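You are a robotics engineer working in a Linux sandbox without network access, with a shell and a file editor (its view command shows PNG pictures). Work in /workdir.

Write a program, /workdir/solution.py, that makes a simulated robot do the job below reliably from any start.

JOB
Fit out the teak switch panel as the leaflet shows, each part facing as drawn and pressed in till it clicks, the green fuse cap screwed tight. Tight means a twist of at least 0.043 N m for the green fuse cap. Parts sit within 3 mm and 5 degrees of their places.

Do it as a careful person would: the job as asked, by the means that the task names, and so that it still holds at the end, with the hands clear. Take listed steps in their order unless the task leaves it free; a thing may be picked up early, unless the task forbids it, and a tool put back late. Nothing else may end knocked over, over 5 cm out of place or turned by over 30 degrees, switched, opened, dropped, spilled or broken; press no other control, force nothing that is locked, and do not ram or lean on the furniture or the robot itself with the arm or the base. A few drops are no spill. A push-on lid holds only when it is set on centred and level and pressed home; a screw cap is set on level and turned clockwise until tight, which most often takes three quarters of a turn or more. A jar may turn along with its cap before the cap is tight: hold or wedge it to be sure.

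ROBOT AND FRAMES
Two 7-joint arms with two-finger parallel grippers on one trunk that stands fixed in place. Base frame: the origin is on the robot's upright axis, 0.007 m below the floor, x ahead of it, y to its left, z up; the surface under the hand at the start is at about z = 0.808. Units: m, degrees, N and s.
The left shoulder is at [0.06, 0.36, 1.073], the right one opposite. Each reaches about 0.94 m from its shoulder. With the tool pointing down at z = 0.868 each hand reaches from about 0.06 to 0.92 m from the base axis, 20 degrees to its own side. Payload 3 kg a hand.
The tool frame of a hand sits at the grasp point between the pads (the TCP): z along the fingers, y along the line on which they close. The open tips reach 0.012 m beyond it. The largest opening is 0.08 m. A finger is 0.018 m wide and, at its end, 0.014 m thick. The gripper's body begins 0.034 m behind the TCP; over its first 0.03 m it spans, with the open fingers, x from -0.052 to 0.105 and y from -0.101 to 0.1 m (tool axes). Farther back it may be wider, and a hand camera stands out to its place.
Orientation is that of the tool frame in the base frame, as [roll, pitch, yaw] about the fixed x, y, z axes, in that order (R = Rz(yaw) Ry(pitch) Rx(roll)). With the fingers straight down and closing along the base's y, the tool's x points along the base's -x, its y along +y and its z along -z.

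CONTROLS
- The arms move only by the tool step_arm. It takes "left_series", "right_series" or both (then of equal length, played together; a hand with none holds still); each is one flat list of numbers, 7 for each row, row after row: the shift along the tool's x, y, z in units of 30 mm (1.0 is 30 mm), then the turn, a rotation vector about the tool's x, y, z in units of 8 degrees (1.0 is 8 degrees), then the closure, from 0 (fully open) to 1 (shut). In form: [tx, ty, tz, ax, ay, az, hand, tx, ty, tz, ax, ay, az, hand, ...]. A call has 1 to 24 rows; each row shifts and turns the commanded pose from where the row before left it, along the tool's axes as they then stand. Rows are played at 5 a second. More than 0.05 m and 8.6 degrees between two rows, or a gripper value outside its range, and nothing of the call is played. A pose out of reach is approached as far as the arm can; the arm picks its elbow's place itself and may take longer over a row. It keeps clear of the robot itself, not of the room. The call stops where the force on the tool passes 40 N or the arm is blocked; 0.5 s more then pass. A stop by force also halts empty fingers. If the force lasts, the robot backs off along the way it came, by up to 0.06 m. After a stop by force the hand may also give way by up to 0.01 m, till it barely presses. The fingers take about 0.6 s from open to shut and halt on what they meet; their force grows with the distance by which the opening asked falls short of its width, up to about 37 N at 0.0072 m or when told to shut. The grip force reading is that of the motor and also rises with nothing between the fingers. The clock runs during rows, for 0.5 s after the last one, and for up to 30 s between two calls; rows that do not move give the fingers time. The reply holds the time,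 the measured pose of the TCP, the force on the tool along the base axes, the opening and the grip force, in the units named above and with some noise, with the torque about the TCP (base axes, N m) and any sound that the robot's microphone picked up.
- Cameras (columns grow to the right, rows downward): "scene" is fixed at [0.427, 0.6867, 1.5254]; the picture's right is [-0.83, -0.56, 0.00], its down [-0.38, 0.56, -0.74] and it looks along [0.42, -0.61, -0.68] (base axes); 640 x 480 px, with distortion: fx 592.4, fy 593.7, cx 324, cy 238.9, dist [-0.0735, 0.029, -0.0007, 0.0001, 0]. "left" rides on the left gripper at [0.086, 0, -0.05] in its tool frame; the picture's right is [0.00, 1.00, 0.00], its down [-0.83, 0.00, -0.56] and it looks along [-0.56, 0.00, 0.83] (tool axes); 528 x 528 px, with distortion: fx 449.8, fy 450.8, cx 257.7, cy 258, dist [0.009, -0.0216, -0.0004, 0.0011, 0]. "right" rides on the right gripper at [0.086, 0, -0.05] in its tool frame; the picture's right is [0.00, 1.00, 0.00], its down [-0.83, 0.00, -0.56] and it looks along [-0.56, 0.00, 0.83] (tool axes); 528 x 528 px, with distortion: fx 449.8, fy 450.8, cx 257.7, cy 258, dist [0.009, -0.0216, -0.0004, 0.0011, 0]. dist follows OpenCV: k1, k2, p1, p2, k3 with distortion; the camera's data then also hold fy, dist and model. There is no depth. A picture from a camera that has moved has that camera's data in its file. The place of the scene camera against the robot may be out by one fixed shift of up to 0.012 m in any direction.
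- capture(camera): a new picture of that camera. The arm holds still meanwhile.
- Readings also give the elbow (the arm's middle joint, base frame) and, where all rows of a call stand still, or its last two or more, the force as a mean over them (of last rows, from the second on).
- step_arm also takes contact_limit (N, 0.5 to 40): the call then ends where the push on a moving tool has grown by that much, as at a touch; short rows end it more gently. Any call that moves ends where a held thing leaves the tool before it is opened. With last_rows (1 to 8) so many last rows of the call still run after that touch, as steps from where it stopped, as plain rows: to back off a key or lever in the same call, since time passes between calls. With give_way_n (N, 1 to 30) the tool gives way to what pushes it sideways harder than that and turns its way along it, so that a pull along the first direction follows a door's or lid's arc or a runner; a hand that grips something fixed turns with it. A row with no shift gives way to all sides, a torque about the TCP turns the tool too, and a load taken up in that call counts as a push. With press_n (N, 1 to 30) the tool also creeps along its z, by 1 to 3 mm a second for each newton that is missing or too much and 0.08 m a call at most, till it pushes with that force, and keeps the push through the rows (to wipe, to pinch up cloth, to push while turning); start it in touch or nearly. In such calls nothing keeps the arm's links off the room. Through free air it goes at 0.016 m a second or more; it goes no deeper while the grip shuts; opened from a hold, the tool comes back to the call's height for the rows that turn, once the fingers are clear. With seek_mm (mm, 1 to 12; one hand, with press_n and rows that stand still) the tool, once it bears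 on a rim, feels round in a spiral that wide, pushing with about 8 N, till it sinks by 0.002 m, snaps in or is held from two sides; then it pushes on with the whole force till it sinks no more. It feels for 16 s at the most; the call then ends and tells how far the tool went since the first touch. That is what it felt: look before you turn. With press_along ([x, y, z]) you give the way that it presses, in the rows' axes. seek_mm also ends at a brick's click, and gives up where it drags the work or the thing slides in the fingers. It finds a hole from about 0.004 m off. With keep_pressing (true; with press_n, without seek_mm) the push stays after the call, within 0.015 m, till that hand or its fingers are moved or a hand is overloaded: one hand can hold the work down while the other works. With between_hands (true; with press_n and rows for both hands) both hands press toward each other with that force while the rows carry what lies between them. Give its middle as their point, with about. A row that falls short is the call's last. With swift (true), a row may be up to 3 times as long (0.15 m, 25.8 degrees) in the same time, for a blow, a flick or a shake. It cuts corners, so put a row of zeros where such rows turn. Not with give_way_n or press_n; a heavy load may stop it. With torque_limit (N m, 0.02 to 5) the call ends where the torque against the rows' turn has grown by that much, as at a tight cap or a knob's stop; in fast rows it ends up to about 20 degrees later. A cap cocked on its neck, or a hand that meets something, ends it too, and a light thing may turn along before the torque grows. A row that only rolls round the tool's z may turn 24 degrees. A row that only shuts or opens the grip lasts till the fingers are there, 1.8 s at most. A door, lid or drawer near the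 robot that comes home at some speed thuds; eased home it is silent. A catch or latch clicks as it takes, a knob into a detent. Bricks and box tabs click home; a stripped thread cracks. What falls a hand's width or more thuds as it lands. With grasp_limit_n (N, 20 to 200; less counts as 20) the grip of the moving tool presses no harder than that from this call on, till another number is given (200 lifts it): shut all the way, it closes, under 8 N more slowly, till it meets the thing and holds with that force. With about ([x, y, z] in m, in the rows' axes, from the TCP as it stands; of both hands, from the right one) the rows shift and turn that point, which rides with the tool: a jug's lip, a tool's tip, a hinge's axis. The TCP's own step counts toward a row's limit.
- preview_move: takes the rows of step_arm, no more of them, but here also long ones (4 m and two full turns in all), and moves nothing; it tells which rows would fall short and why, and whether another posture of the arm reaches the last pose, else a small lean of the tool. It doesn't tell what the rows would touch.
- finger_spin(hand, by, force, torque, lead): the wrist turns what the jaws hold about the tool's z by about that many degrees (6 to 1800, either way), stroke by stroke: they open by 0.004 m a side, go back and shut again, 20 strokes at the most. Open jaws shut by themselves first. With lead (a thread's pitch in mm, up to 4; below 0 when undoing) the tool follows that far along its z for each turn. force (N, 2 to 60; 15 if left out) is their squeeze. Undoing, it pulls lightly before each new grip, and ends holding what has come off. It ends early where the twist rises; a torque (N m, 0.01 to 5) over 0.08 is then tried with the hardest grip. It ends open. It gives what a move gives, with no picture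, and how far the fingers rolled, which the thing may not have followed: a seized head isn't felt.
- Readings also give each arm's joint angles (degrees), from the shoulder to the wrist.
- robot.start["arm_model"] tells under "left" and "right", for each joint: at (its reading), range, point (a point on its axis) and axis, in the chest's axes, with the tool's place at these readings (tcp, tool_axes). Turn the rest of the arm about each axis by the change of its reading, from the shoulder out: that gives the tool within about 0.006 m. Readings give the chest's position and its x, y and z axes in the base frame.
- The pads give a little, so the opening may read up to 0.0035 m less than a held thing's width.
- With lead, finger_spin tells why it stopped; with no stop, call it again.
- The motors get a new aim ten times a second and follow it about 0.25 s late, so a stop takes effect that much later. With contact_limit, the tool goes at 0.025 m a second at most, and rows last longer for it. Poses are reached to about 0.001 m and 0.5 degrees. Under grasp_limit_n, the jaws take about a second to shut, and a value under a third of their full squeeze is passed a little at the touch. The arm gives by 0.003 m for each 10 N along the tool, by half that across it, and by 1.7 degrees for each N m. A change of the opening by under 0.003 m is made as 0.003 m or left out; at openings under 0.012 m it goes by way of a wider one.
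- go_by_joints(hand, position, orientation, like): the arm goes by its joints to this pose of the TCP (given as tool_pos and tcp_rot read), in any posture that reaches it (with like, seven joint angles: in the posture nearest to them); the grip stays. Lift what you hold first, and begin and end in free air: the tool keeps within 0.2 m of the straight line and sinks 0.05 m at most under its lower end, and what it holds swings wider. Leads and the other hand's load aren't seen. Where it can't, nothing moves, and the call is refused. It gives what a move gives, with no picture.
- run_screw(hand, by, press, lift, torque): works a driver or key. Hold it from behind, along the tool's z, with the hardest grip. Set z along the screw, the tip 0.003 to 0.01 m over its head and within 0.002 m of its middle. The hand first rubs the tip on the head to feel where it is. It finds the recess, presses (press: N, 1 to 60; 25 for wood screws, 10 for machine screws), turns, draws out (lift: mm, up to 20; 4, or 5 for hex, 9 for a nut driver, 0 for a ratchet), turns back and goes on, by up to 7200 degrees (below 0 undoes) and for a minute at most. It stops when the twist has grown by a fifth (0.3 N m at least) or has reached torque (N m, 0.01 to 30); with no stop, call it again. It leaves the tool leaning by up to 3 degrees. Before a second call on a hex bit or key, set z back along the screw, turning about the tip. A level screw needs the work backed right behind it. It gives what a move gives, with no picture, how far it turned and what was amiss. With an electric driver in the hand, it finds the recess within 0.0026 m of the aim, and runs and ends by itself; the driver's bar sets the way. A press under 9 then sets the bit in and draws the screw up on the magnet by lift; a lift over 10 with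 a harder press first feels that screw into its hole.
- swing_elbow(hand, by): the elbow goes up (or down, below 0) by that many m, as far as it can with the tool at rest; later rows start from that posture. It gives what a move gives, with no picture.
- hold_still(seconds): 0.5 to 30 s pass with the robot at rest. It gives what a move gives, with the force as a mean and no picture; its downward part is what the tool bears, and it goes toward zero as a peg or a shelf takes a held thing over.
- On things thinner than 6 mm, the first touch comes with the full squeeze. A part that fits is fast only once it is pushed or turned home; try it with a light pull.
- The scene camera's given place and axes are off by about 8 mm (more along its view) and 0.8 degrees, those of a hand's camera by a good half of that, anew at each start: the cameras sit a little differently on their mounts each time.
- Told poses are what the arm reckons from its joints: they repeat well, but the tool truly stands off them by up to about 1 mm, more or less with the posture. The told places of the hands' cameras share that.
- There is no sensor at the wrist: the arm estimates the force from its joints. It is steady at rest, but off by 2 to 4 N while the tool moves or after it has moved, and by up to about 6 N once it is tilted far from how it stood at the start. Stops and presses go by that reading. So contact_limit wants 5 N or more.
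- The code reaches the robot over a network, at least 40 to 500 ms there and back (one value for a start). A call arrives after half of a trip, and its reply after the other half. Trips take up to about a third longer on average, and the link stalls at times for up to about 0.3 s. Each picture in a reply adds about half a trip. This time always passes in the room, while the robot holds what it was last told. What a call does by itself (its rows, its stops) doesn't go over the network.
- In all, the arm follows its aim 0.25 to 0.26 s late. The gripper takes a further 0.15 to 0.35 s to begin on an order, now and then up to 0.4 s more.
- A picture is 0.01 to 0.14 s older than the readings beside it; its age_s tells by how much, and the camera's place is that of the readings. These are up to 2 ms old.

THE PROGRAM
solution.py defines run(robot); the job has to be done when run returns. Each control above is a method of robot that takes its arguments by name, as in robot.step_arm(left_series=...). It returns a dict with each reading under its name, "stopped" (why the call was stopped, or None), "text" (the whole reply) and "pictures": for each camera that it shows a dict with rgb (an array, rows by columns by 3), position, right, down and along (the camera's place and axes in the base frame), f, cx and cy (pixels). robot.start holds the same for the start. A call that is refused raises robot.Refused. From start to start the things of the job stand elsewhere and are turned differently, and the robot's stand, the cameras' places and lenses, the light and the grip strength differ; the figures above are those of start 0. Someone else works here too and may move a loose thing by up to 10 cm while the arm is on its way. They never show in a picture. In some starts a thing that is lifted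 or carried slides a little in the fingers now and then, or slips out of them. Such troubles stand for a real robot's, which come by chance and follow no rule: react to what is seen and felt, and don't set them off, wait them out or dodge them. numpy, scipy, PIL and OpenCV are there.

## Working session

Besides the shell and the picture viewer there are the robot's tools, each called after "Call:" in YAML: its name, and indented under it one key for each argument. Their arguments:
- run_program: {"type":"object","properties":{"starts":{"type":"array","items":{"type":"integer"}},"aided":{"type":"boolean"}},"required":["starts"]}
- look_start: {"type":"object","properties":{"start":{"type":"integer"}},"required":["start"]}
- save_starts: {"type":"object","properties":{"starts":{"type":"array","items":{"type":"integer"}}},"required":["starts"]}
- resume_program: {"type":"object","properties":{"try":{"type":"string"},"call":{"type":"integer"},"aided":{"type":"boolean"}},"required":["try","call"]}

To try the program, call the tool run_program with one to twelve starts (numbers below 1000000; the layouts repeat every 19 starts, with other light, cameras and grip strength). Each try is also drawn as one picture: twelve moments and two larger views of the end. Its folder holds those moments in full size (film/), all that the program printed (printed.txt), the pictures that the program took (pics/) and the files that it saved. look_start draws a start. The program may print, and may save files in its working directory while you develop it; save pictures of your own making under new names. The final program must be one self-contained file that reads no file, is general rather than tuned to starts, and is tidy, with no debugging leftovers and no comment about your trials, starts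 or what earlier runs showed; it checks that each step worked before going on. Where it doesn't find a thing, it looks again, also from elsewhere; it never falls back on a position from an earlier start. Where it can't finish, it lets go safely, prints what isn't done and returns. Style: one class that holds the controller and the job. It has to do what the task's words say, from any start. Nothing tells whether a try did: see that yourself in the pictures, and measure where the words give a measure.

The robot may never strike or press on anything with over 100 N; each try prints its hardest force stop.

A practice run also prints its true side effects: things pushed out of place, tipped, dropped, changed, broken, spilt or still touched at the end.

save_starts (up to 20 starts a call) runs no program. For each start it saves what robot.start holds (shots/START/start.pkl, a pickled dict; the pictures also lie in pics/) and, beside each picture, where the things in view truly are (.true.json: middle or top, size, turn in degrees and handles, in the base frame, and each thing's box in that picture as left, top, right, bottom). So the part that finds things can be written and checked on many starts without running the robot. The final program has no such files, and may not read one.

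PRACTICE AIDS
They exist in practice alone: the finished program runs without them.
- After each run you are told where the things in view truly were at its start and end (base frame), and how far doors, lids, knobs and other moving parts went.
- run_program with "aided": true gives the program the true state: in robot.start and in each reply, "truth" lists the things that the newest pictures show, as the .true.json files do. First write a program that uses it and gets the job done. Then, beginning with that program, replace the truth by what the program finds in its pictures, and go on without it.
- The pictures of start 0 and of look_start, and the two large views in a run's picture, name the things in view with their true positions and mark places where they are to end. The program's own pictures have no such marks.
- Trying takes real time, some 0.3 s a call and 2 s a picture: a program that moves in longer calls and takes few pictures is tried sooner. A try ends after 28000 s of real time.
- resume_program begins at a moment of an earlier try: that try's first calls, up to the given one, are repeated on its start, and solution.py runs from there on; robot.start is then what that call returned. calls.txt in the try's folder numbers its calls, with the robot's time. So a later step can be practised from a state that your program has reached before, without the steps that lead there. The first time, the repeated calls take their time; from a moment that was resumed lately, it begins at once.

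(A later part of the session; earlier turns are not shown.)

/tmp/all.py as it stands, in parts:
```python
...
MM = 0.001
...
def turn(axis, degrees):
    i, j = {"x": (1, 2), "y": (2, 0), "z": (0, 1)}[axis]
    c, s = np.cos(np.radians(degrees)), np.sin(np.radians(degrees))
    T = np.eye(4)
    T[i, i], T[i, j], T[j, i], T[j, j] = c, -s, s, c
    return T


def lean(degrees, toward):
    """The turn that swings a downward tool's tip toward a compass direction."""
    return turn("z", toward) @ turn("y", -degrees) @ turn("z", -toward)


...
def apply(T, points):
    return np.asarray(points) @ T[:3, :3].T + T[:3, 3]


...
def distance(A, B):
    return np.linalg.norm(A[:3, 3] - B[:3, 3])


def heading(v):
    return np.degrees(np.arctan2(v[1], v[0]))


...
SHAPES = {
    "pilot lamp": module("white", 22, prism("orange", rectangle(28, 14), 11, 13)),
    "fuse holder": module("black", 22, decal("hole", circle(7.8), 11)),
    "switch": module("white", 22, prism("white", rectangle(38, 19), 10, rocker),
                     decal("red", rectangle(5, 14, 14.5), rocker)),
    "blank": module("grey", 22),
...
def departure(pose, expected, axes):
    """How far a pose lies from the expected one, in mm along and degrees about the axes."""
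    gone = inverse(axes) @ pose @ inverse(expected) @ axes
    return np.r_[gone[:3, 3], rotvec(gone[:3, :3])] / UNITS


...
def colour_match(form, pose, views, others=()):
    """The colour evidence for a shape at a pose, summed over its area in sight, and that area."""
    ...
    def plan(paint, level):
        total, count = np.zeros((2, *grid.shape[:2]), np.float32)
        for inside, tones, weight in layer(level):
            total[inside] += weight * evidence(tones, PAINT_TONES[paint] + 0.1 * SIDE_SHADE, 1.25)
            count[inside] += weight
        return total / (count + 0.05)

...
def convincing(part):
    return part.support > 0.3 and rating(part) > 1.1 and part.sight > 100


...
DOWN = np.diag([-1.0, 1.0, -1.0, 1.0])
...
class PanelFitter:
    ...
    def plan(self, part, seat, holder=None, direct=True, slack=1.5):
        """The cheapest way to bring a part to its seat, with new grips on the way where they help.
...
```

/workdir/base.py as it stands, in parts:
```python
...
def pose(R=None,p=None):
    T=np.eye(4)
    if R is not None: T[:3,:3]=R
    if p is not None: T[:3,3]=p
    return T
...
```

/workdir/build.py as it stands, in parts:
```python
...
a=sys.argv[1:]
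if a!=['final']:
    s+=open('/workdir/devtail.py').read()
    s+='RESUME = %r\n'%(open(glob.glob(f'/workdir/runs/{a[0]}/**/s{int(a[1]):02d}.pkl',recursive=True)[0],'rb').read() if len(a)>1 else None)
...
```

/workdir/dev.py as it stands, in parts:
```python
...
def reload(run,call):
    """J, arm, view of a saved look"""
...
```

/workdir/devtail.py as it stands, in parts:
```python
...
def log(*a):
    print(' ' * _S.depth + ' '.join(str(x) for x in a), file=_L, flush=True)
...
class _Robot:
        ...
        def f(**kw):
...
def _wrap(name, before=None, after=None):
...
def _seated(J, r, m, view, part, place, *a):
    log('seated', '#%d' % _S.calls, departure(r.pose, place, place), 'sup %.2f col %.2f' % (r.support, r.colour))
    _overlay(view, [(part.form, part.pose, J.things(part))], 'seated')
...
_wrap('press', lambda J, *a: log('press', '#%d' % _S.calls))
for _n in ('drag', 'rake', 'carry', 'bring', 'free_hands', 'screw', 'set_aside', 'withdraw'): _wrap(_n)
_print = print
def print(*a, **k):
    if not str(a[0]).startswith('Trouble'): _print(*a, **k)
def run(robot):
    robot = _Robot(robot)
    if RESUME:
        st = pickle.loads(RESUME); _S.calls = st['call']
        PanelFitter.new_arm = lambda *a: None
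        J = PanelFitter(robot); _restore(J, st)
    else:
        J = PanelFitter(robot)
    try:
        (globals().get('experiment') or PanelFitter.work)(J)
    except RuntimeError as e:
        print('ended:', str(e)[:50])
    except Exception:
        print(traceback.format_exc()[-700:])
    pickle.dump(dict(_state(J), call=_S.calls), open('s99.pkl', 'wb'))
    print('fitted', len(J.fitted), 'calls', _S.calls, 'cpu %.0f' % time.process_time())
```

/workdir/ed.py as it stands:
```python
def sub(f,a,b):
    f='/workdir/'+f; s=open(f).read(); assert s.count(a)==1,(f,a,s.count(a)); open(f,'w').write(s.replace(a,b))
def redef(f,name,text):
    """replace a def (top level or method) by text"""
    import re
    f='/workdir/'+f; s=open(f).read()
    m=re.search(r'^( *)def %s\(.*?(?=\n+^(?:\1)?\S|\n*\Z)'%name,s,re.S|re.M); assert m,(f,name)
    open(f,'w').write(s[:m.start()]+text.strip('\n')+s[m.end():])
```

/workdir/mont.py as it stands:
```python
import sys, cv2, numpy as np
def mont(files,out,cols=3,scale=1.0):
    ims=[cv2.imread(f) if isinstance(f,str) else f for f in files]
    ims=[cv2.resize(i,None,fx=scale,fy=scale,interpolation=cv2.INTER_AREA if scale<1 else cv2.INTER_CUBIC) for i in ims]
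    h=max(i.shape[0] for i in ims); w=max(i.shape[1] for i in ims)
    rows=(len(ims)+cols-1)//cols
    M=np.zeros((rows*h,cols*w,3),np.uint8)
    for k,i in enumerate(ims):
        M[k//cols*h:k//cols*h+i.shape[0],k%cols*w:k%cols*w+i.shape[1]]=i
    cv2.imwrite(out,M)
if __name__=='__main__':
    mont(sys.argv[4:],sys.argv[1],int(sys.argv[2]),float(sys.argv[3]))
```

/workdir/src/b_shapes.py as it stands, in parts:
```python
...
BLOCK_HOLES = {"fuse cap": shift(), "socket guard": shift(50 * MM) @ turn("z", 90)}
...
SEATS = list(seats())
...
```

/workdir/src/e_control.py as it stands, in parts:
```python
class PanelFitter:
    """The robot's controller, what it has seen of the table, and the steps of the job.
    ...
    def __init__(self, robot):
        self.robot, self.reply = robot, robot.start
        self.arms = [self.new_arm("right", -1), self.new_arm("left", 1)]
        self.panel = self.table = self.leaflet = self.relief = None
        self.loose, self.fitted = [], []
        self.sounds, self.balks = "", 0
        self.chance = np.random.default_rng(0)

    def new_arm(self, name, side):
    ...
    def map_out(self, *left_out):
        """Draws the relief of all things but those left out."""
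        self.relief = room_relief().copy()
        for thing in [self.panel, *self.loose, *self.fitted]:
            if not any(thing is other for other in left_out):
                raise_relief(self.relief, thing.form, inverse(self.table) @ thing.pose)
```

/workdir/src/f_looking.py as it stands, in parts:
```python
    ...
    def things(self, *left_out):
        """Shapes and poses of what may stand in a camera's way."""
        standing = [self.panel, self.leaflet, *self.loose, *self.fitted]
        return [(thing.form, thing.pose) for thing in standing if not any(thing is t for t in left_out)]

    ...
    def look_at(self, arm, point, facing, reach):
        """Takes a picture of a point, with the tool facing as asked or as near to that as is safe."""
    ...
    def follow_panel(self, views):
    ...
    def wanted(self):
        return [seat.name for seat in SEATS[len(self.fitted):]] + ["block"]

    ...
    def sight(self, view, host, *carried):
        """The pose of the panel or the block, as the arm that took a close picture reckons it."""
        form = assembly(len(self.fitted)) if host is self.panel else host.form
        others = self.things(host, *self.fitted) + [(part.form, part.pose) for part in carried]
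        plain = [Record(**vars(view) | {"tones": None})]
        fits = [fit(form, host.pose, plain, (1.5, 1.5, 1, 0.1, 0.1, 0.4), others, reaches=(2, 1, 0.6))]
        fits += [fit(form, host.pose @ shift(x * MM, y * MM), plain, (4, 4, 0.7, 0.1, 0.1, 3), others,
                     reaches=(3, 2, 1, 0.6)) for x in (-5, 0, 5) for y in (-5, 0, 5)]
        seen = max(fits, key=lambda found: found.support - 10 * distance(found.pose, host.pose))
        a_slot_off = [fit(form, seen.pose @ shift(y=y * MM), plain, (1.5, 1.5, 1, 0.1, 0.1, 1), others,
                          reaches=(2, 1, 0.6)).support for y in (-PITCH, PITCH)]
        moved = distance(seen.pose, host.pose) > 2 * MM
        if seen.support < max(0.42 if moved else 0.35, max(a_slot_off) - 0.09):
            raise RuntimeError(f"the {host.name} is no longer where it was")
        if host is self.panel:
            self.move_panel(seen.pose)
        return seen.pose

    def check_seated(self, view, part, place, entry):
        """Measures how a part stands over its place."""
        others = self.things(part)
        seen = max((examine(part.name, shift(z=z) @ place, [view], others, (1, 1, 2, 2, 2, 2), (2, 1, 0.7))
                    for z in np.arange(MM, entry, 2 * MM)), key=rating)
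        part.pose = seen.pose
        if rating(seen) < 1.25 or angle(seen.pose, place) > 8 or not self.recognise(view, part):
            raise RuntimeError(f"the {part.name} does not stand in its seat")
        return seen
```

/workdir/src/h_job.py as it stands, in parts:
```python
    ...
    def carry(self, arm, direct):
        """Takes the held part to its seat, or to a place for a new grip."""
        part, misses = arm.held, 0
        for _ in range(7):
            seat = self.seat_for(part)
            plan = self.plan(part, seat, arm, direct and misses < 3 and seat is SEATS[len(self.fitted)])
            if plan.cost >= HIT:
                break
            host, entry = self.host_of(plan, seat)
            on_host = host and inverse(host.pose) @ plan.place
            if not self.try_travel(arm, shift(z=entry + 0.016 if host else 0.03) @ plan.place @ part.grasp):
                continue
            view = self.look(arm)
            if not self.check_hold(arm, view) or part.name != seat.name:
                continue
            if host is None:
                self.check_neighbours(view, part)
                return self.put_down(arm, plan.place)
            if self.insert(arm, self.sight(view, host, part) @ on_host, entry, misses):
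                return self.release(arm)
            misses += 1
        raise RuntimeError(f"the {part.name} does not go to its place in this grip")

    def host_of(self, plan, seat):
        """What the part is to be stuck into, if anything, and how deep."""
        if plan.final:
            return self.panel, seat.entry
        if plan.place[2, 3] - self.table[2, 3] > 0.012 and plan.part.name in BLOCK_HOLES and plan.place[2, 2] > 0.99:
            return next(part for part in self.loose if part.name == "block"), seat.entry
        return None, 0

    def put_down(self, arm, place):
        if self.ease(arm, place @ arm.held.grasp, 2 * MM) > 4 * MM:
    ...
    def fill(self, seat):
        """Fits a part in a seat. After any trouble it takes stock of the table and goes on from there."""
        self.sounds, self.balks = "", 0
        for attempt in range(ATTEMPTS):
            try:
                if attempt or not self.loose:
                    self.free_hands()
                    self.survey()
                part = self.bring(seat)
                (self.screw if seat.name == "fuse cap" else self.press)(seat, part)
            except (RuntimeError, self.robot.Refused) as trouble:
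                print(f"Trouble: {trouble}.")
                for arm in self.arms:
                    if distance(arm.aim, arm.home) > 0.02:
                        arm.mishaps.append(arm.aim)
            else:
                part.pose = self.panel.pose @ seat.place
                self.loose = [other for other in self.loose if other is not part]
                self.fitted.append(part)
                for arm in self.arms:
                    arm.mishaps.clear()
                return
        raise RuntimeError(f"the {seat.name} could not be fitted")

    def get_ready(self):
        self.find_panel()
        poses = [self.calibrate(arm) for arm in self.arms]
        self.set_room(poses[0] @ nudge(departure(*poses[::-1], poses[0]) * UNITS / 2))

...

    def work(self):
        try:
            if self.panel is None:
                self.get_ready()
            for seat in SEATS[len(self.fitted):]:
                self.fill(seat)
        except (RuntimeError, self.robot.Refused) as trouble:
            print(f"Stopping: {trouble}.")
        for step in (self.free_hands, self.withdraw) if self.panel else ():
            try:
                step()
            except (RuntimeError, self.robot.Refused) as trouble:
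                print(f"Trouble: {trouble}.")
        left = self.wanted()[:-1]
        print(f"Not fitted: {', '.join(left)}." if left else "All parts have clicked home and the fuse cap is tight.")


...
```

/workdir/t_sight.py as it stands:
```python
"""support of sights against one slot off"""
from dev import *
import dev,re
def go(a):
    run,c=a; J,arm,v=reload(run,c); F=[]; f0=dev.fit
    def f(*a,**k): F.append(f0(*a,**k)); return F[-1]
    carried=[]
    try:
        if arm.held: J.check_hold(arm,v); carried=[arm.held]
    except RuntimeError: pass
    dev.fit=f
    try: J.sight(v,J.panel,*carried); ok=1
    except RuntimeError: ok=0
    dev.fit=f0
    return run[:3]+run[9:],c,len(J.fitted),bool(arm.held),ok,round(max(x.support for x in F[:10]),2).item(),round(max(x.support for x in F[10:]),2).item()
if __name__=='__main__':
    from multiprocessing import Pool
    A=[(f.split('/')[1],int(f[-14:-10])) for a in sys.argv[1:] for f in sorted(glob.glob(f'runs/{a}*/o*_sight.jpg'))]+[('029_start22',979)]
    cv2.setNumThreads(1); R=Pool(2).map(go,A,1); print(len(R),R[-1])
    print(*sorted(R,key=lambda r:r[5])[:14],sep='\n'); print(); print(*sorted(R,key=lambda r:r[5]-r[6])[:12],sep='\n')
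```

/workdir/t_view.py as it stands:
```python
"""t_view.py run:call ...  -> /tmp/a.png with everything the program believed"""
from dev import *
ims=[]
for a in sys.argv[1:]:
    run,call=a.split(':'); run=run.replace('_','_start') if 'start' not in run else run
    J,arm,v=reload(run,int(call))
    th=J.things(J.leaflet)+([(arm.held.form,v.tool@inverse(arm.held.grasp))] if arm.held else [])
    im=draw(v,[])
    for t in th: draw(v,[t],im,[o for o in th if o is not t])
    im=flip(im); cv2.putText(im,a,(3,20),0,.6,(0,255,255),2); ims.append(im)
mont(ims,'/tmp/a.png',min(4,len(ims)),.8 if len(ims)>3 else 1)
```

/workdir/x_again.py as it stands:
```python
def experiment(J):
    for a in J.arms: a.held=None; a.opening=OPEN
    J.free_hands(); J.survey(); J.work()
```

```bash
cd /workdir && python - <<'E'
from ed import *
sub('src/f_looking.py',"""        if seen.support < max(0.42 if moved else 0.35, max(a_slot_off) - 0.09):""",
"""        if seen.support < max(0.42, max(a_slot_off) - 0.09) if moved else seen.support < max(0.35, max(a_slot_off) - 0.2):""")
sub('src/f_looking.py',"""        moved = distance(seen.pose, host.pose) > 2 * MM
        if seen.support < max(0.42, max(a_slot_off) - 0.09) if moved else seen.support < max(0.35, max(a_slot_off) - 0.2):""",
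"""        least, lead = (0.42, 0.09) if distance(seen.pose, host.pose) > 2 * MM else (0.35, 0.17)
        if seen.support < max(least, max(a_slot_off) - lead):""")
sub('src/f_looking.py','''            raise RuntimeError(f"the {part.name} does not stand in its seat")
        return seen
''','''            raise RuntimeError(f"the {part.name} does not stand in its seat")

    def inspect(self):
        """Looks the finished panel over from two sides, to be sure that each part is still in its seat."""
        self.map_out()
        ahead, views = heading(self.table[:, 0]), []
        for arm in self.arms:
            facing = lean(10, ahead) @ turn("z", ahead - 20 * arm.side) @ DOWN
            views.append(self.look_at(arm, apply(self.panel.pose, [-0.02, 0, 0]), facing, 0.28))
        self.follow_panel(views)
        for part in self.fitted:
            if not convincing(examine(part.name, part.pose, views, self.things(part), (1, 1, 1, 1, 1, 2), (2, 1.2))):
                raise RuntimeError(f"the {part.name} is not made out in its seat")
''')
sub('devtail.py',"""    log('seated', '#%d' % _S.calls, departure(r.pose, place, place), 'sup %.2f col %.2f' % (r.support, r.colour))""",
"""    log('seated', '#%d' % _S.calls, departure(part.pose, place, place))""")
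sub('devtail.py',"""        PanelFitter.new_arm = lambda *a: None""","""        PanelFitter.new_arm = PanelFitter.get_ready = lambda *a: None""")
sub('devtail.py',"""'set_aside', 'withdraw'): _wrap(_n)""","""'set_aside', 'withdraw'): _wrap(_n)
_examine = examine
def examine(*a, **k):
    r = _examine(*a, **k)
    if getattr(_S, 'inspecting', 0): log('insp', r.name, departure(r.pose, a[1], a[1]), 'sup %.2f col %.2f sight %.0f' % (r.support, r.colour, r.sight))
    return r
_wrap('inspect', lambda J: setattr(_S, 'inspecting', 1))""")
redef('src/h_job.py','work','''    def work(self):
        try:
            self.get_ready()
            while len(self.fitted) < len(SEATS):
                self.fill(SEATS[len(self.fitted)])
            self.inspect()
            print("All parts have clicked home and the fuse cap is tight.")
        except self.troubles as trouble:
            print(f"Stopping: {trouble}. Left to fit: {', '.join(self.wanted()[:-1]) or 'nothing'}.")
        for step in (self.free_hands, self.withdraw) if self.panel else ():
            try:
                step()
            except self.troubles as trouble:
                print(f"Trouble: {trouble}.")
''')
sub('src/h_job.py',"except (RuntimeError, self.robot.Refused) as trouble:","except self.troubles as trouble:")
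sub('src/e_control.py',"""        self.arms = [self.new_arm(""","""        self.troubles = (RuntimeError, np.linalg.LinAlgError, robot.Refused)
        self.arms = [self.new_arm(""")
redef('src/h_job.py','host_of','''    def host_of(self, plan, seat):
        """What the part is to be stuck into, if anything."""
        if plan.final:
            return self.panel
        for block in self.loose if seat.name in BLOCK_HOLES else ():
            if block.name == "block" and distance(plan.place, block.pose @ BLOCK_HOLES[seat.name]) < MM:
                return block
        return None
''')
sub('src/h_job.py',"host, entry = self.host_of(plan, seat)","host, entry = self.host_of(plan, seat), seat.entry")
E
grep -n "BLOCK_HOLES =" -A3 src/b_shapes.py; grep -n "def symmetries" -A6 src/b_shapes.py; python build.py 031_start34 15 x_again.py; python - <<'E'
import sys; sys.argv=['x']
import t_sight
print(t_sight.go(('032_start42',447)),t_sight.go(('029_start22',979)))
E
grep -E "^12(89|9[0-3]) " runs/031_start34/calls.txt
```

```text
199:BLOCK_HOLES = {"fuse cap": shift(), "socket guard": shift(50 * MM) @ turn("z", 90)}
200-PANEL = shape(prism("teak", rectangle(185, 250), -45.7, -0.6),
201-              decal("yellow", rectangle(10, 60, -83), -0.4),
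202-              *(decal("body", rectangle(56, 204, x), 0) for x in ROWS),
242:def symmetries(name):
243-    return np.array([turn("z", a) for a in range(0, 360, 360 // TURNS_ALIKE[name])])
244-
245-
resume at call 1168
('03242', 447, 6, True, 1, 0.55, 0.66) ('02922', 979, 13, True, 1, 0.38, 0.38)
1289 2352.7 s preview_move
1290 2355.3 s step_arm
1291 2355.4 s capture
1292 2369.5 s step_arm
1293 2370.8 s step_arm
```

Call:
resume_program:
  try: "031_start34"
  call: 1291

```text
start 34: the program ran to its end; ended at 2963 s after 303 calls; force stops 0; side effects: none; picture: runs/033_start34/film.png
truly, at the start (base frame, m): pilot lamp module middle [0.613, -0.18, 0.801], turned -70.0 degrees; fuse holder module middle [0.921, -0.357, 0.801], turned -50.0 degrees; white switch module middle [0.689, 0.186, 0.809], turned -119.0 degrees; white switch module middle [0.601, 0.227, 0.801], turned 49.0 degrees; white switch module middle [0.932, 0.313, 0.801], turned 47.0 degrees; white switch module middle [0.783, 0.325, 0.801], turned -160.0 degrees; fan regulator module middle [0.762, 0.166, 0.812], turned -15.0 degrees; red main switch module middle [0.762, -0.198, 0.809], turned -52.0 degrees; grey blank module middle [0.855, 0.333, 0.801], turned -4.0 degrees; white switch module middle [0.624, -0.278, 0.801], turned -130.0 degrees; socket module middle [0.696, -0.281, 0.807], turned -82.0 degrees; white switch module middle [0.57, -0.354, 0.801], turned -163.0 degrees; blue bell push module middle [0.713, 0.269, 0.801], turned 28.0 degrees; blue cover frame middle [0.88, 0.238, 0.795], turned -2.0 degrees; blue cover frame middle [0.864, -0.281, 0.795], turned -2.0 degrees; green fuse cap middle [0.807, -0.367, 0.799], turned -27.0 degrees
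truly, at the end (base frame, m): pilot lamp module middle [0.753, 0.061, 0.832], turned -92.0 degrees; fuse holder module middle [0.752, 0.038, 0.831], turned 88.0 degrees; white switch module middle [0.751, 0.015, 0.833], turned -92.0 degrees; white switch module middle [0.749, -0.031, 0.833], turned -92.0 degrees; white switch module middle [0.663, -0.074, 0.833], turned -92.0 degrees; white switch module middle [0.749, -0.054, 0.833], turned -92.0 degrees; fan regulator module middle [0.747, -0.088, 0.836], turned -92.0 degrees; red main switch module middle [0.668, 0.053, 0.833], turned -92.0 degrees; grey blank module middle [0.667, 0.018, 0.831], turned 88.0 degrees; white switch module middle [0.665, -0.005, 0.833], turned -92.0 degrees; socket module middle [0.664, -0.039, 0.831], turned -92.0 degrees; white switch module middle [0.751, -0.008, 0.833], turned -92.0 degrees; blue bell push module middle [0.662, -0.097, 0.832], turned 88.0 degrees; blue cover frame middle [0.665, -0.016, 0.841], turned -92.0 degrees; blue cover frame middle [0.75, -0.019, 0.841], turned -92.0 degrees; green fuse cap middle [0.752, 0.038, 0.852], turned -74.0 degrees
!! review #1224 the socket guard is no longer where it was
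!! inspect #1464 the fuse holder is not made out in its seat
Stopping: the fuse holder is not made out in its seat. Left to fit: nothing.
fitted 18 calls 1471 cpu 90
```

```bash
cd /workdir && grep -v -E "swing|steer" runs/033_start34/log.txt | cut -c1-170 | head -40; grep insp runs/033_start34/log.txt | cut -c1-150; ls runs/033_start34 | grep "^v" | tail -2; python t_view.py $(ls runs/033_start34 | grep "^v" | tail -2 | sed -E 's/v0*([0-9]+).pkl/033_34:\1/') 033_34:1224
```

```text
survey: missing {} socket g 105,-142,10 up-0.3 r1.66 #1211 cpu 11
== seat 15 socket guard #1211 cpu 11
   review #1214 socket guard [-0.4 -0.  -0.3  0.5  0.6 -0.9] sup 0.46 col 0.81 
   #1217  r CL [ 813.5 -165.7  824.9] F [ 1.5 -1.7 -0.3] op 0.0 TOUCH23
   #1219  r {'press_n': 5} [ 794.2 -199.9  825.1] F [ 1.2 -1.4  3.9] op 0.0 
  pick #1220 right socket guard [  85.4 -177.1   10.2] cost 12.2 w 21/41 20v > 48 [-18.7 232.4   7.3] tcp [10.3  0.  12.2]
   !! review #1224 the socket guard is no longer where it was
 survey: missing {} socket g 96,-157,15 up-1.0 r1.92 #1269 cpu 31
  pick #1269 right socket guard [  95.6 -157.4   15.1] cost 30.2 w 32/53 51 > 18v [ -63.4 -281.3   10.9] tcp [-13.3   0.   -1. ]
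   review #1274 socket guard [-0.5  0.2 -0.9 -0.   0.  -0.5] sup 0.68 col 0.89 
   #1277  r CL [ 789.3 -188.8  806.2] F [-0.4 -0.8 -2.6] op 53.0 
   hold #1280 [-0.   0.   0.  -0.1 -0.   0. ] sup 0.73 op 31.2 
   hold #1285 [-0.  0. -0. -0. -0.  0.] sup 0.63 op 31.2 
   put #1285 [ -63.4 -281.3   10.9] up -0.4 18v
    #1286  r CL [ 635.3 -297.7  814.7] F [ 0.2 -0.6 -0.1] op 31.2 
  pick #1288 left socket guard [ -62.7 -280.9   10.7] cost 8.4 w 21/41 52v > 60 final tcp [10.9  0.  15. ]
   review #1294 socket guard [ 3.1 -0.8  0.6 -0.1  0.8  0.5] sup 0.64 col 0.70 
  pick #1294 left socket guard [ -59.5 -281.6   11.3] cost 8.1 w 21/41 51v > 60 final tcp [10.9  0.  15. ]
   review #1297 socket guard [-0.1 -0.1 -0.1 -0.2  0.9  0.2] sup 0.59 col 0.61 
   #1300  l CL [ 624.  -298.4  806.4] F [-1.8 -1.   2.9] op 40.8 
   hold #1303 [-0.3 -0.2 -1.3 -0.4  0.4 -0.5] sup 0.70 op 30.8 
   hold #1307 [ 0.   0.2 -0.   0.1 -0.   0. ] sup 0.57 op 30.8 
   sight panel [-0.48, -0.38, 0.61, 0.08, -0.01, 0.2] sup 0.51 n 2130
   insert #1307 59
    #1308  l CL [649.6 -38.6 874.1] F [-0.9  0.1  1.1] op 30.8 
    #1315  l CL [650.  -39.6 869.1] F [-1.3 -0.9  2. ] op 30.8 TOUCH8
   MISS
   hold #1320 [ 0.  0. -0.  0. -0.  0.] sup 0.57 op 30.8 
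   sight panel [-0.63, -0.57, 0.62, 0.07, -0.06, 0.17] sup 0.50 n 2196
   insert #1320 59
    #1321  l CL [648.8 -39.6 875.1] F [-0.3 -0.5  0.7] op 30.8 
    #1328  l CL [648.7 -39.2 863.7] F [-2.7 -1.   1.1] op 30.8 
 press #1330
  sight panel [-0.48, 0.09, 0.36, 0.06, -0.21, 0.12] sup 0.52 n 1391
  seated #1333 [ 0.4  0.3  2.  -0.2 -0.   1.5]
  #1335  l CL [659.8 -40.3 877.4] F [-1.4 -1.8  1.7] op 0.0 TOUCH11
  #1337  l  [659.9 -40.5 877.2] F [-2.5 -1.7  9. ] op 0.0 
  #1338  l  [660.  -40.8 877. ] F [-5.8  1.3 14.3] op 0.0 
  #1339  l  [659.3 -40.3 876. ] F [-3.3  1.5 17.3] op 0.0 heard: snap
== seat 16 knob #1340 cpu 56
 insp pilot lamp [ 0.6  0.4 -0.5  0.6 -0.4  0.3] sup 0.69 col 0.47 sight 1272
 insp fuse holder [-1.1 -0.6  0.2  0.6 -1.  -0.8] sup 0.38 col 0.05 sight 642
!! inspect #1464 the fuse holder is not made out in its seat
v1459.pkl
v1464.pkl
```

View /tmp/a.png

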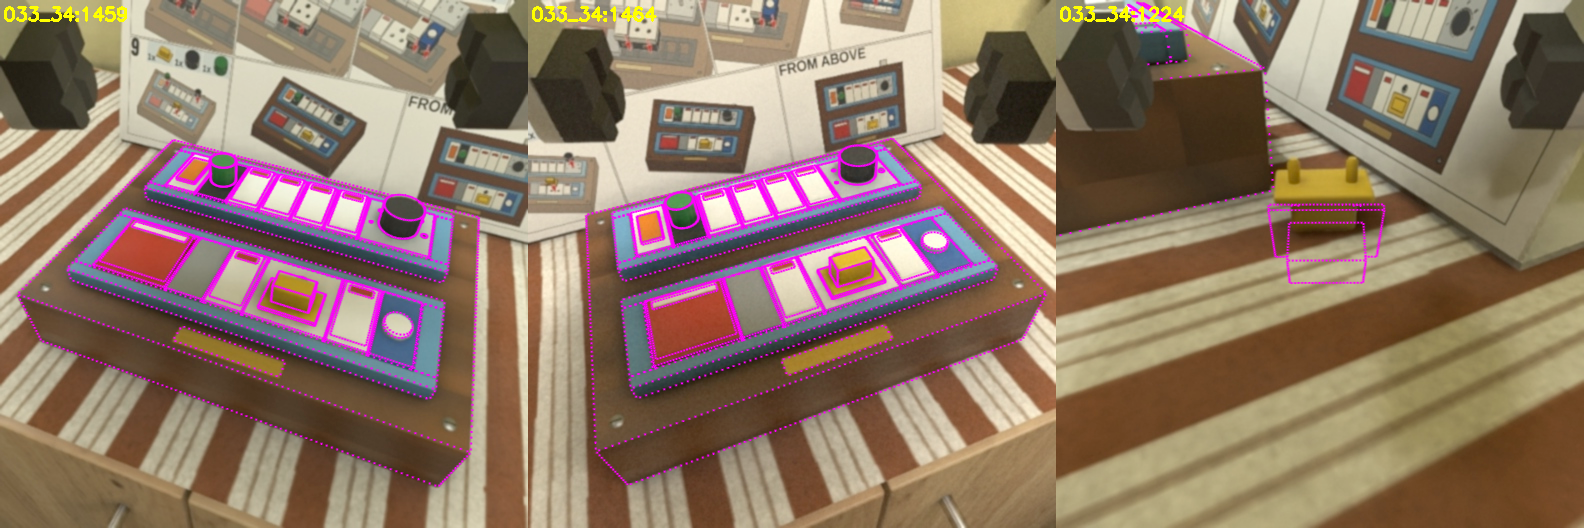

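```bash
cd /workdir && cat > t_insp.py <<'E'
from dev import *
def sc(run,cs):
    V=[]
    for c in cs: J,arm,v=reload(run,c); V.append(v)
    n=len(J.fitted); J.fitted=[Record(name=s.name,form=SHAPES[s.name],pose=J.panel.pose@s.place) for s in SEATS]
    o=[]
    for k,p in enumerate(J.fitted):
        top=Record(**vars(p.form)|{'dot_area':p.form.dot_area*(p.form.dot_normal[:,2]>.9)})
        c,s=colour_match(top,p.pose,V,J.things(p)); o.append(('| ' if k==n else '')+'%s %.2f/%.0f'%(p.name[:4],c/(s+1),s))
    print(run,cs,' '.join(o))
if __name__=='__main__':
    sc('033_start34',[1459,1464]); sc('031_start34',[1262])
    for r in ('032_start42','032_start45'):
        fs=sorted(glob.glob(f'runs/{r}/v*.pkl')); sc(r,[int(f[-8:-4]) for f in (fs[6],fs[8])])
E
python t_insp.py
```

```text
033_start34 [1459, 1464] pilo 0.69/1051 fuse 0.01/604 swit 0.51/1428 swit 0.51/1443 swit 0.51/1443 swit 0.43/1428 regu 0.59/1467 main 0.61/3925 blan 0.66/1458 swit 0.37/1735 sock 0.16/1749 swit 0.53/1689 bell 0.82/1363 cove 0.66/4288 cove 0.73/5613 sock 0.60/787 knob 0.73/595 fuse 0.82/287
031_start34 [1262] pilo 0.55/443 fuse 0.77/329 swit 0.60/709 swit 0.61/728 swit 0.61/745 swit 0.64/761 regu 0.87/827 main 0.89/1765 blan 0.65/680 swit 0.68/828 sock 0.86/974 swit 0.56/900 bell 0.65/766 cove 0.93/2242 cove 0.94/2790 | sock -0.95/383 knob -0.83/336 fuse -0.91/142
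032_start42 [26, 32] | pilo -0.76/1118 fuse -0.57/592 swit -0.88/1444 swit -0.90/1421 swit -0.89/1391 swit -0.88/1355 regu -0.88/1293 main -0.94/4305 blan -0.99/1495 swit -0.91/1769 sock -0.86/1759 swit -0.92/1572 bell -0.99/1189 cove -0.99/4005 cove -0.99/5490 sock -0.93/714 knob -0.55/539 fuse -0.90/293
032_start45 [25, 31] | pilo -0.61/1108 fuse -0.67/587 swit -0.90/1428 swit -0.83/1403 swit -0.83/1370 swit -0.85/1331 regu -0.94/1274 main -0.95/4156 blan -0.99/1486 swit -0.88/1697 sock -0.87/1748 swit -0.86/1492 bell -0.99/1162 cove -0.99/3930 cove -0.99/5435 sock -0.93/703 knob -0.76/525 fuse -0.90/290
```

```bash
cd /workdir && cat src/a_geometry.py src/b_shapes.py
```

```text
"""Fits out the teak switch panel as its leaflet shows."""
import functools
import itertools
from collections import Counter
from types import SimpleNamespace as Record

import cv2
import numpy as np
from scipy.ndimage import maximum_filter
from scipy.optimize import least_squares, linear_sum_assignment
from scipy.spatial import ConvexHull
from scipy.spatial.transform import Rotation

MM = 0.001
UNITS = np.r_[np.full(3, MM), np.full(3, np.radians(1))]


# Rigid motions, as 4 x 4 matrices.

def shift(x=0.0, y=0.0, z=0.0):
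    T = np.eye(4)
    T[:3, 3] = x, y, z
    return T


def turn(axis, degrees):
    i, j = {"x": (1, 2), "y": (2, 0), "z": (0, 1)}[axis]
    c, s = np.cos(np.radians(degrees)), np.sin(np.radians(degrees))
    T = np.eye(4)
    T[i, i], T[i, j], T[j, i], T[j, j] = c, -s, s, c
    return T


def lean(degrees, toward):
    """The turn that swings a downward tool's tip toward a compass direction."""
    return turn("z", toward) @ turn("y", -degrees) @ turn("z", -toward)


def rigid(R, p):
    T = shift(*p)
    T[:3, :3] = R
    return T


def nudge(v):
    """The motion given by a shift v[:3] and a rotation vector v[3:]."""
    return rigid(cv2.Rodrigues(np.array(v[3:], float))[0], v[:3])


def inverse(T):
    return rigid(T[:3, :3].T, -T[:3, :3].T @ T[:3, 3])


def apply(T, points):
    return np.asarray(points) @ T[:3, :3].T + T[:3, 3]


def apply_each(poses, points):
    return points @ poses[:, :3, :3].transpose(0, 2, 1) + poses[:, None, :3, 3]


def rotvec(R):
    return Rotation.from_matrix(R).as_rotvec()


def angle(A, B):
    cosine = (np.sum(A[:3, :3] * B[:3, :3]) - 1) / 2
    return np.degrees(np.arccos(np.clip(cosine, -1, 1)))


def distance(A, B):
    return np.linalg.norm(A[:3, 3] - B[:3, 3])


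def heading(v):
    return np.degrees(np.arctan2(v[1], v[0]))


def unit(v):
    return v / (np.linalg.norm(v, axis=-1, keepdims=True) + 1e-12)


def across(v, axis):
    """The direction of what is left of v at right angles to an axis."""
    return unit(v - (v * axis).sum(-1, keepdims=True) * axis)


def between(a, b):
    return np.degrees(np.arccos(np.clip((a * b).sum(-1), -1, 1)))


# Shapes, drawn in millimetres. A part's z points out of the panel and its x to the far side;
# its origin lies on the face that bears on the seat.

def rectangle(length, width, x=0.0, y=0.0):
    return np.array([[-1, -1], [1, -1], [1, 1], [-1, 1]]) * [length / 2, width / 2] + [x, y]


def circle(diameter, x=0.0, y=0.0):
    a = np.radians(spread(0, 360, 15 if diameter > 10 else 30))
    return np.c_[np.cos(a), np.sin(a)] * diameter / 2 + [x, y]


def lifted(outline, z):
    """An outline at a height, which may be a function of x."""
    return np.c_[outline, z(outline[:, 0]) if callable(z) else np.full(len(outline), z)] * MM


def prism(paint, outline, bottom, top):
    low, high = lifted(outline, bottom), lifted(outline, top)
    sides = [np.array([low[i - 1], low[i], high[i], high[i - 1]]) for i in range(len(low))]
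    return Record(paint=paint, faces=[high, low[::-1]] + sides)


def decal(paint, outline, z):
    return Record(paint=paint, faces=[lifted(outline, z)])


def plane_of(face):
    normal = unit(np.cross(face[1] - face[0], face[2] - face[1]) / MM ** 2)
    return np.r_[normal, -normal @ face[0]]


def depth(planes, points):
    """How far points lie outside a convex solid; below zero inside."""
    return (points @ planes[:, :3].T + planes[:, 3]).max(-1)


def border_of(face):
    outward = unit(np.cross(np.roll(face, -1, 0) - face, plane_of(face)[:3]))
    return np.c_[outward, -(outward * face).sum(1)]


def spread(low, high, step):
    count = max(1, round((high - low) / step))
    return low + (np.arange(count) + 0.5) * (high - low) / count


def dots_on(face, step):
    u = unit(face[1] - face[0])
    axes = np.array([u, np.cross(plane_of(face)[:3], u)])
    flat = (face - face[0]) @ axes.T
    ranges = [spread(low, high, step) for low, high in zip(flat.min(0), flat.max(0))]
    dots = np.array(list(itertools.product(*ranges))) @ axes + face[0]
    return dots[depth(border_of(face), dots) < 0]


def shape(*pieces, step=1.5):
    """Convex pieces and decals, sampled along their edges and over their faces; decals weigh more."""
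    solids = [p for p in pieces if len(p.faces) > 1]
    hulls = [np.array([plane_of(face) for face in p.faces]) for p in solids]
    edges, dots = [], []
    for number, piece in enumerate(pieces):
        sides = {}
        for face in piece.faces:
            normal = plane_of(face)[:3]
            for a, b in zip(face, np.roll(face, -1, 0)):
                sides.setdefault(frozenset((tuple(a), tuple(b))), [a, b]).append(normal)
            spacing = 2.5 if len(piece.faces) > 1 else 1
            on_face = dots_on(face, step * MM * spacing)
            area = np.cross(face, np.roll(face, -1, 0)).sum(0) @ normal / 2 / MM ** 2
            weight = (2.5 / spacing) ** 2 * area / len(on_face)
            for (cover,) in (p.faces for p in pieces[number + 1:] if len(p.faces) == 1):
                apart = np.abs(depth(plane_of(cover)[None], on_face)) > 0.3 * MM
                on_face = on_face[apart | (depth(border_of(cover), on_face) > MM)]
            dots += [np.r_[dot, normal, number, weight] for dot in on_face]
        for a, b, *normals in sides.values():
            for t in spread(0, 1, step * MM / np.linalg.norm(b - a)):
                edges.append(np.r_[a + t * (b - a), unit(b - a), normals[0], normals[-1], number])
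    edges, dots = np.array(edges), np.array(dots)
    for hull in hulls:
        edges = edges[depth(hull, edges[:, :3]) > -0.05 * MM]
        dots = dots[depth(hull, dots[:, :3] + 0.1 * MM * dots[:, 3:6]) > 0]
    corners = np.vstack([face for p in solids for face in p.faces[:2]])
    paints = np.array([list(PAINTS).index(p.paint) for p in pieces])
    low, high = corners.min(0), corners.max(0)
    return Record(
        hulls=hulls, corners=corners, low=low, high=high, middle=(low + high) / 2,
        radius=np.linalg.norm(high - low) / 2,
        edge=edges[:, :3], edge_way=edges[:, 3:6], edge_faces=edges[:, 6:12].reshape(-1, 2, 3),
        edge_paint=paints[edges[:, 12].astype(int)],
        dot=dots[:, :3], dot_normal=dots[:, 3:6], dot_paint=paints[dots[:, 6].astype(int)],
        dot_area=dots[:, 7])


def module(paint, width, *details):
    return shape(prism("body", rectangle(38, width - 4), -22, 0),
                 prism(paint, rectangle(45, width), 0, 11), *details)


def rocker(x):
    return 12.7 + x * 1.5 / 19


def dial_dot(number):
    a = np.radians(100 - 50 * number)
    return decal("hole", circle(1.6 + 0.6 * number, 18 * np.cos(a), 18 * np.sin(a)), 11)


# Lightness, redness and blueness of an upward face, as logarithms against the cream of the table
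# cloth, and then the spread of each.
PAINTS = {
    "white": (0.21, -0.04, 0.045, 0.11, 0.025, 0.04),
    "bar": (0.27, 0.03, 0.04, 0.15, 0.08, 0.05),
    "silver": (0.0, -0.05, 0.07, 0.11, 0.025, 0.04),
    "grey": (-0.22, -0.05, 0.065, 0.13, 0.025, 0.045),
    "body": (-0.62, -0.05, 0.07, 0.16, 0.025, 0.05),
    "black": (-1.05, -0.035, 0.035, 0.19, 0.035, 0.07),
    "steel": (-0.6, 0.0, -0.05, 1.0, 0.13, 0.4),
    "hole": (-1.3, 0.0, -0.03, 0.7, 0.1, 0.12),
    "bore": (-2.2, 0.0, -0.03, 0.25, 0.1, 0.12),
    "red": (-0.7, 0.95, -0.12, 0.22, 0.2, 0.1),
    "orange": (-0.55, 0.55, -0.8, 0.25, 0.15, 0.35),
    "yellow": (-0.45, 0.14, -1.15, 0.25, 0.04, 0.3),
    "green": (-0.83, -0.63, -0.48, 0.2, 0.17, 0.16),
    "sky": (-0.35, -0.43, 0.3, 0.15, 0.08, 0.06),
    "blue": (-0.55, -0.4, 0.52, 0.17, 0.12, 0.09),
    "beech": (-0.42, 0.18, -0.38, 0.22, 0.04, 0.09),
    "teak": (-0.9, 0.25, -0.25, 0.3, 0.08, 0.12),
}
PAINT_TONES = np.array(list(PAINTS.values()))
SIDE_SHADE = np.array([-0.6, 0.07, -0.1, 0.13, 0.05, 0.04])
HAND_SHADOW = np.array([-1.0, 0.08, -0.3])

SHAPES = {
    "pilot lamp": module("white", 22, prism("orange", rectangle(28, 14), 11, 13)),
    "fuse holder": module("black", 22, decal("hole", circle(7.8), 11)),
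    "switch": module("white", 22, prism("white", rectangle(38, 19), 10, rocker),
                     decal("red", rectangle(5, 14, 14.5), rocker)),
    "blank": module("grey", 22),
    "bell push": module("blue", 22, prism("white", circle(15), 11, 14)),
    "regulator": module("silver", 45, prism("steel", circle(5), 11, 20), *map(dial_dot, range(5))),
    "main switch": module("red", 45, prism("red", rectangle(38, 42), 10, rocker),
                          decal("bar", rectangle(5, 36.5, 14.5), rocker)),
    "socket": module("white", 45, decal("hole", circle(6.5, 12), 11),
                     decal("hole", circle(5, -5.5, 9.5), 11),
                     decal("hole", circle(5, -5.5, -9.5), 11)),
    "cover frame": shape(*(prism("sky", rectangle(6.8, 208, x), 0, 9.8) for x in (-26.6, 26.6)),
                         *(prism("sky", rectangle(46.4, 11.5, 0, y), 0, 9.8) for y in (-98.25, 98.25)),
                         step=3),
    "socket guard": shape(prism("yellow", rectangle(22, 32), 0, 2),
                          prism("yellow", rectangle(11.2, 21.2), 2, 15.2),
                          *(prism("yellow", circle(4.2, 0, y), -8, 0) for y in (-9.5, 9.5)), step=1),
    "knob": shape(prism("black", circle(26.3), 0.3, 15.7), decal("bore", circle(6)[::-1], 0.3), step=1),
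    "fuse cap": shape(prism("green", circle(18.2), 0.2, 15.8), prism("steel", circle(5), -7.6, 0.2),
                      step=0.8),
    "block": shape(prism("beech", rectangle(90, 40, 25), -13.7, 0), decal("hole", circle(7.3), 0),
                   decal("hole", circle(6, 40.5), 0), decal("hole", circle(6, 59.5), 0), step=2),
}
TURNS_ALIKE = {name: 2 for name in SHAPES} | {"knob": 24, "fuse cap": 24} | dict.fromkeys(
    ("switch", "regulator", "main switch", "socket", "block"), 1)

# The leaflet: the two rows from left to right, the far row first.
ROWS = {42.5: ["pilot lamp", "fuse holder", "switch", "switch", "switch", "switch", "regulator"],
        -42.5: ["main switch", "blank", "switch", "socket", "switch", "bell push"]}
WIDE = ("regulator", "main switch", "socket")
NARROW = ("pilot lamp", "fuse holder", "switch", "blank", "bell push")
ROUND = ("knob", "fuse cap")
SMALL = ("socket guard", *ROUND)
PITCH = 23
PANEL_HEIGHT = 45.7 * MM


def slots():
    """Each module's name and the middle and width of its slot, in the leaflet's order."""
    for x, names in ROWS.items():
        y = 4 * PITCH
        for name in names:
            width = PITCH * (2 if name in WIDE else 1)
            yield name, x, y - width / 2, width - 4
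            y -= width


def seats():
    """Where each part goes on the panel, in the leaflet's order.

    A part meets the rim when it is entry over its seat, and may be let go from loose on.
    """
    places = {}
    for name, x, y, _ in slots():
        places[name] = shift(x * MM, y * MM)
        yield Record(name=name, place=places[name], entry=22 * MM, loose=14 * MM)
    for x in ROWS:
        yield Record(name="cover frame", place=shift(x * MM), entry=11 * MM, loose=2 * MM)
    for name, under, x, entry in (("socket guard", "socket", -5.5, 8), ("knob", "regulator", 0, 9),
                                  ("fuse cap", "fuse holder", 0, 8)):
        yield Record(name=name, place=places[under] @ shift(x * MM, 0, 11 * MM), entry=entry * MM, loose=MM)


BLOCK_HOLES = {"fuse cap": shift(), "socket guard": shift(50 * MM) @ turn("z", 90)}
PANEL = shape(prism("teak", rectangle(185, 250), -45.7, -0.6),
              decal("yellow", rectangle(10, 60, -83), -0.4),
              *(decal("body", rectangle(56, 204, x), 0) for x in ROWS),
              *(decal("hole", rectangle(38.8, width, x, y), 0) for _, x, y, width in slots()), step=3)
LEAFLET = shape(prism("white", rectangle(297, 420, 148.5), -1, 0), step=30)
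LEAFLET_PLACE = shift(0.132, 0, 0.005) @ turn("y", -70)
TABLE_MIDDLE, TABLE_HALF = np.array([0.0637, 0]), np.array([0.21, 0.4])
SEATS = list(seats())


@functools.cache
def assembly(count):
    """The panel with its first so many parts, as one shape."""
    if count == 0:
        return PANEL
    whole, seat = Record(**vars(assembly(count - 1))), SEATS[count - 1]
    whole.hulls = whole.hulls + [hull @ inverse(seat.place) for hull in SHAPES[seat.name].hulls]
    part, R = SHAPES[seat.name], seat.place[:3, :3]
    outside = part.edge[:, 2] >= 0
    added = {"edge": apply(seat.place, part.edge), "edge_way": part.edge_way @ R.T,
             "edge_faces": part.edge_faces @ R.T, "edge_paint": part.edge_paint}
    for key, values in added.items():
        setattr(whole, key, np.concatenate([getattr(whole, key), values[outside]]))
    return whole


@functools.cache
def rests(name):
    """The poses in which a part can rest on a level top, the upright one first."""
    form = SHAPES[name]
    planes = ConvexHull(form.corners - form.dot.mean(0)).equations
    downs, heights = planes[:, :3], -planes[:, 3]
    stable = downs[depth(planes, downs * heights[:, None]) < 1e-8]
    poses = []
    for down in stable[np.argsort(stable[:, 2])]:
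        if all((pose @ alike)[2, :3] @ down > -0.99 for pose in poses for alike in symmetries(name)):
            pose = turn("y", 180 - np.degrees(np.arccos(down[2]))) @ turn("z", -heading(down.round(6)))
            x, y, _ = apply(pose, form.middle)
            poses.append(shift(-x, -y, -apply(pose, form.corners)[:, 2].min()) @ pose)
    return poses[:1] if name in ("block", "cover frame") else poses


def symmetries(name):
    return np.array([turn("z", a) for a in range(0, 360, 360 // TURNS_ALIKE[name])])
```

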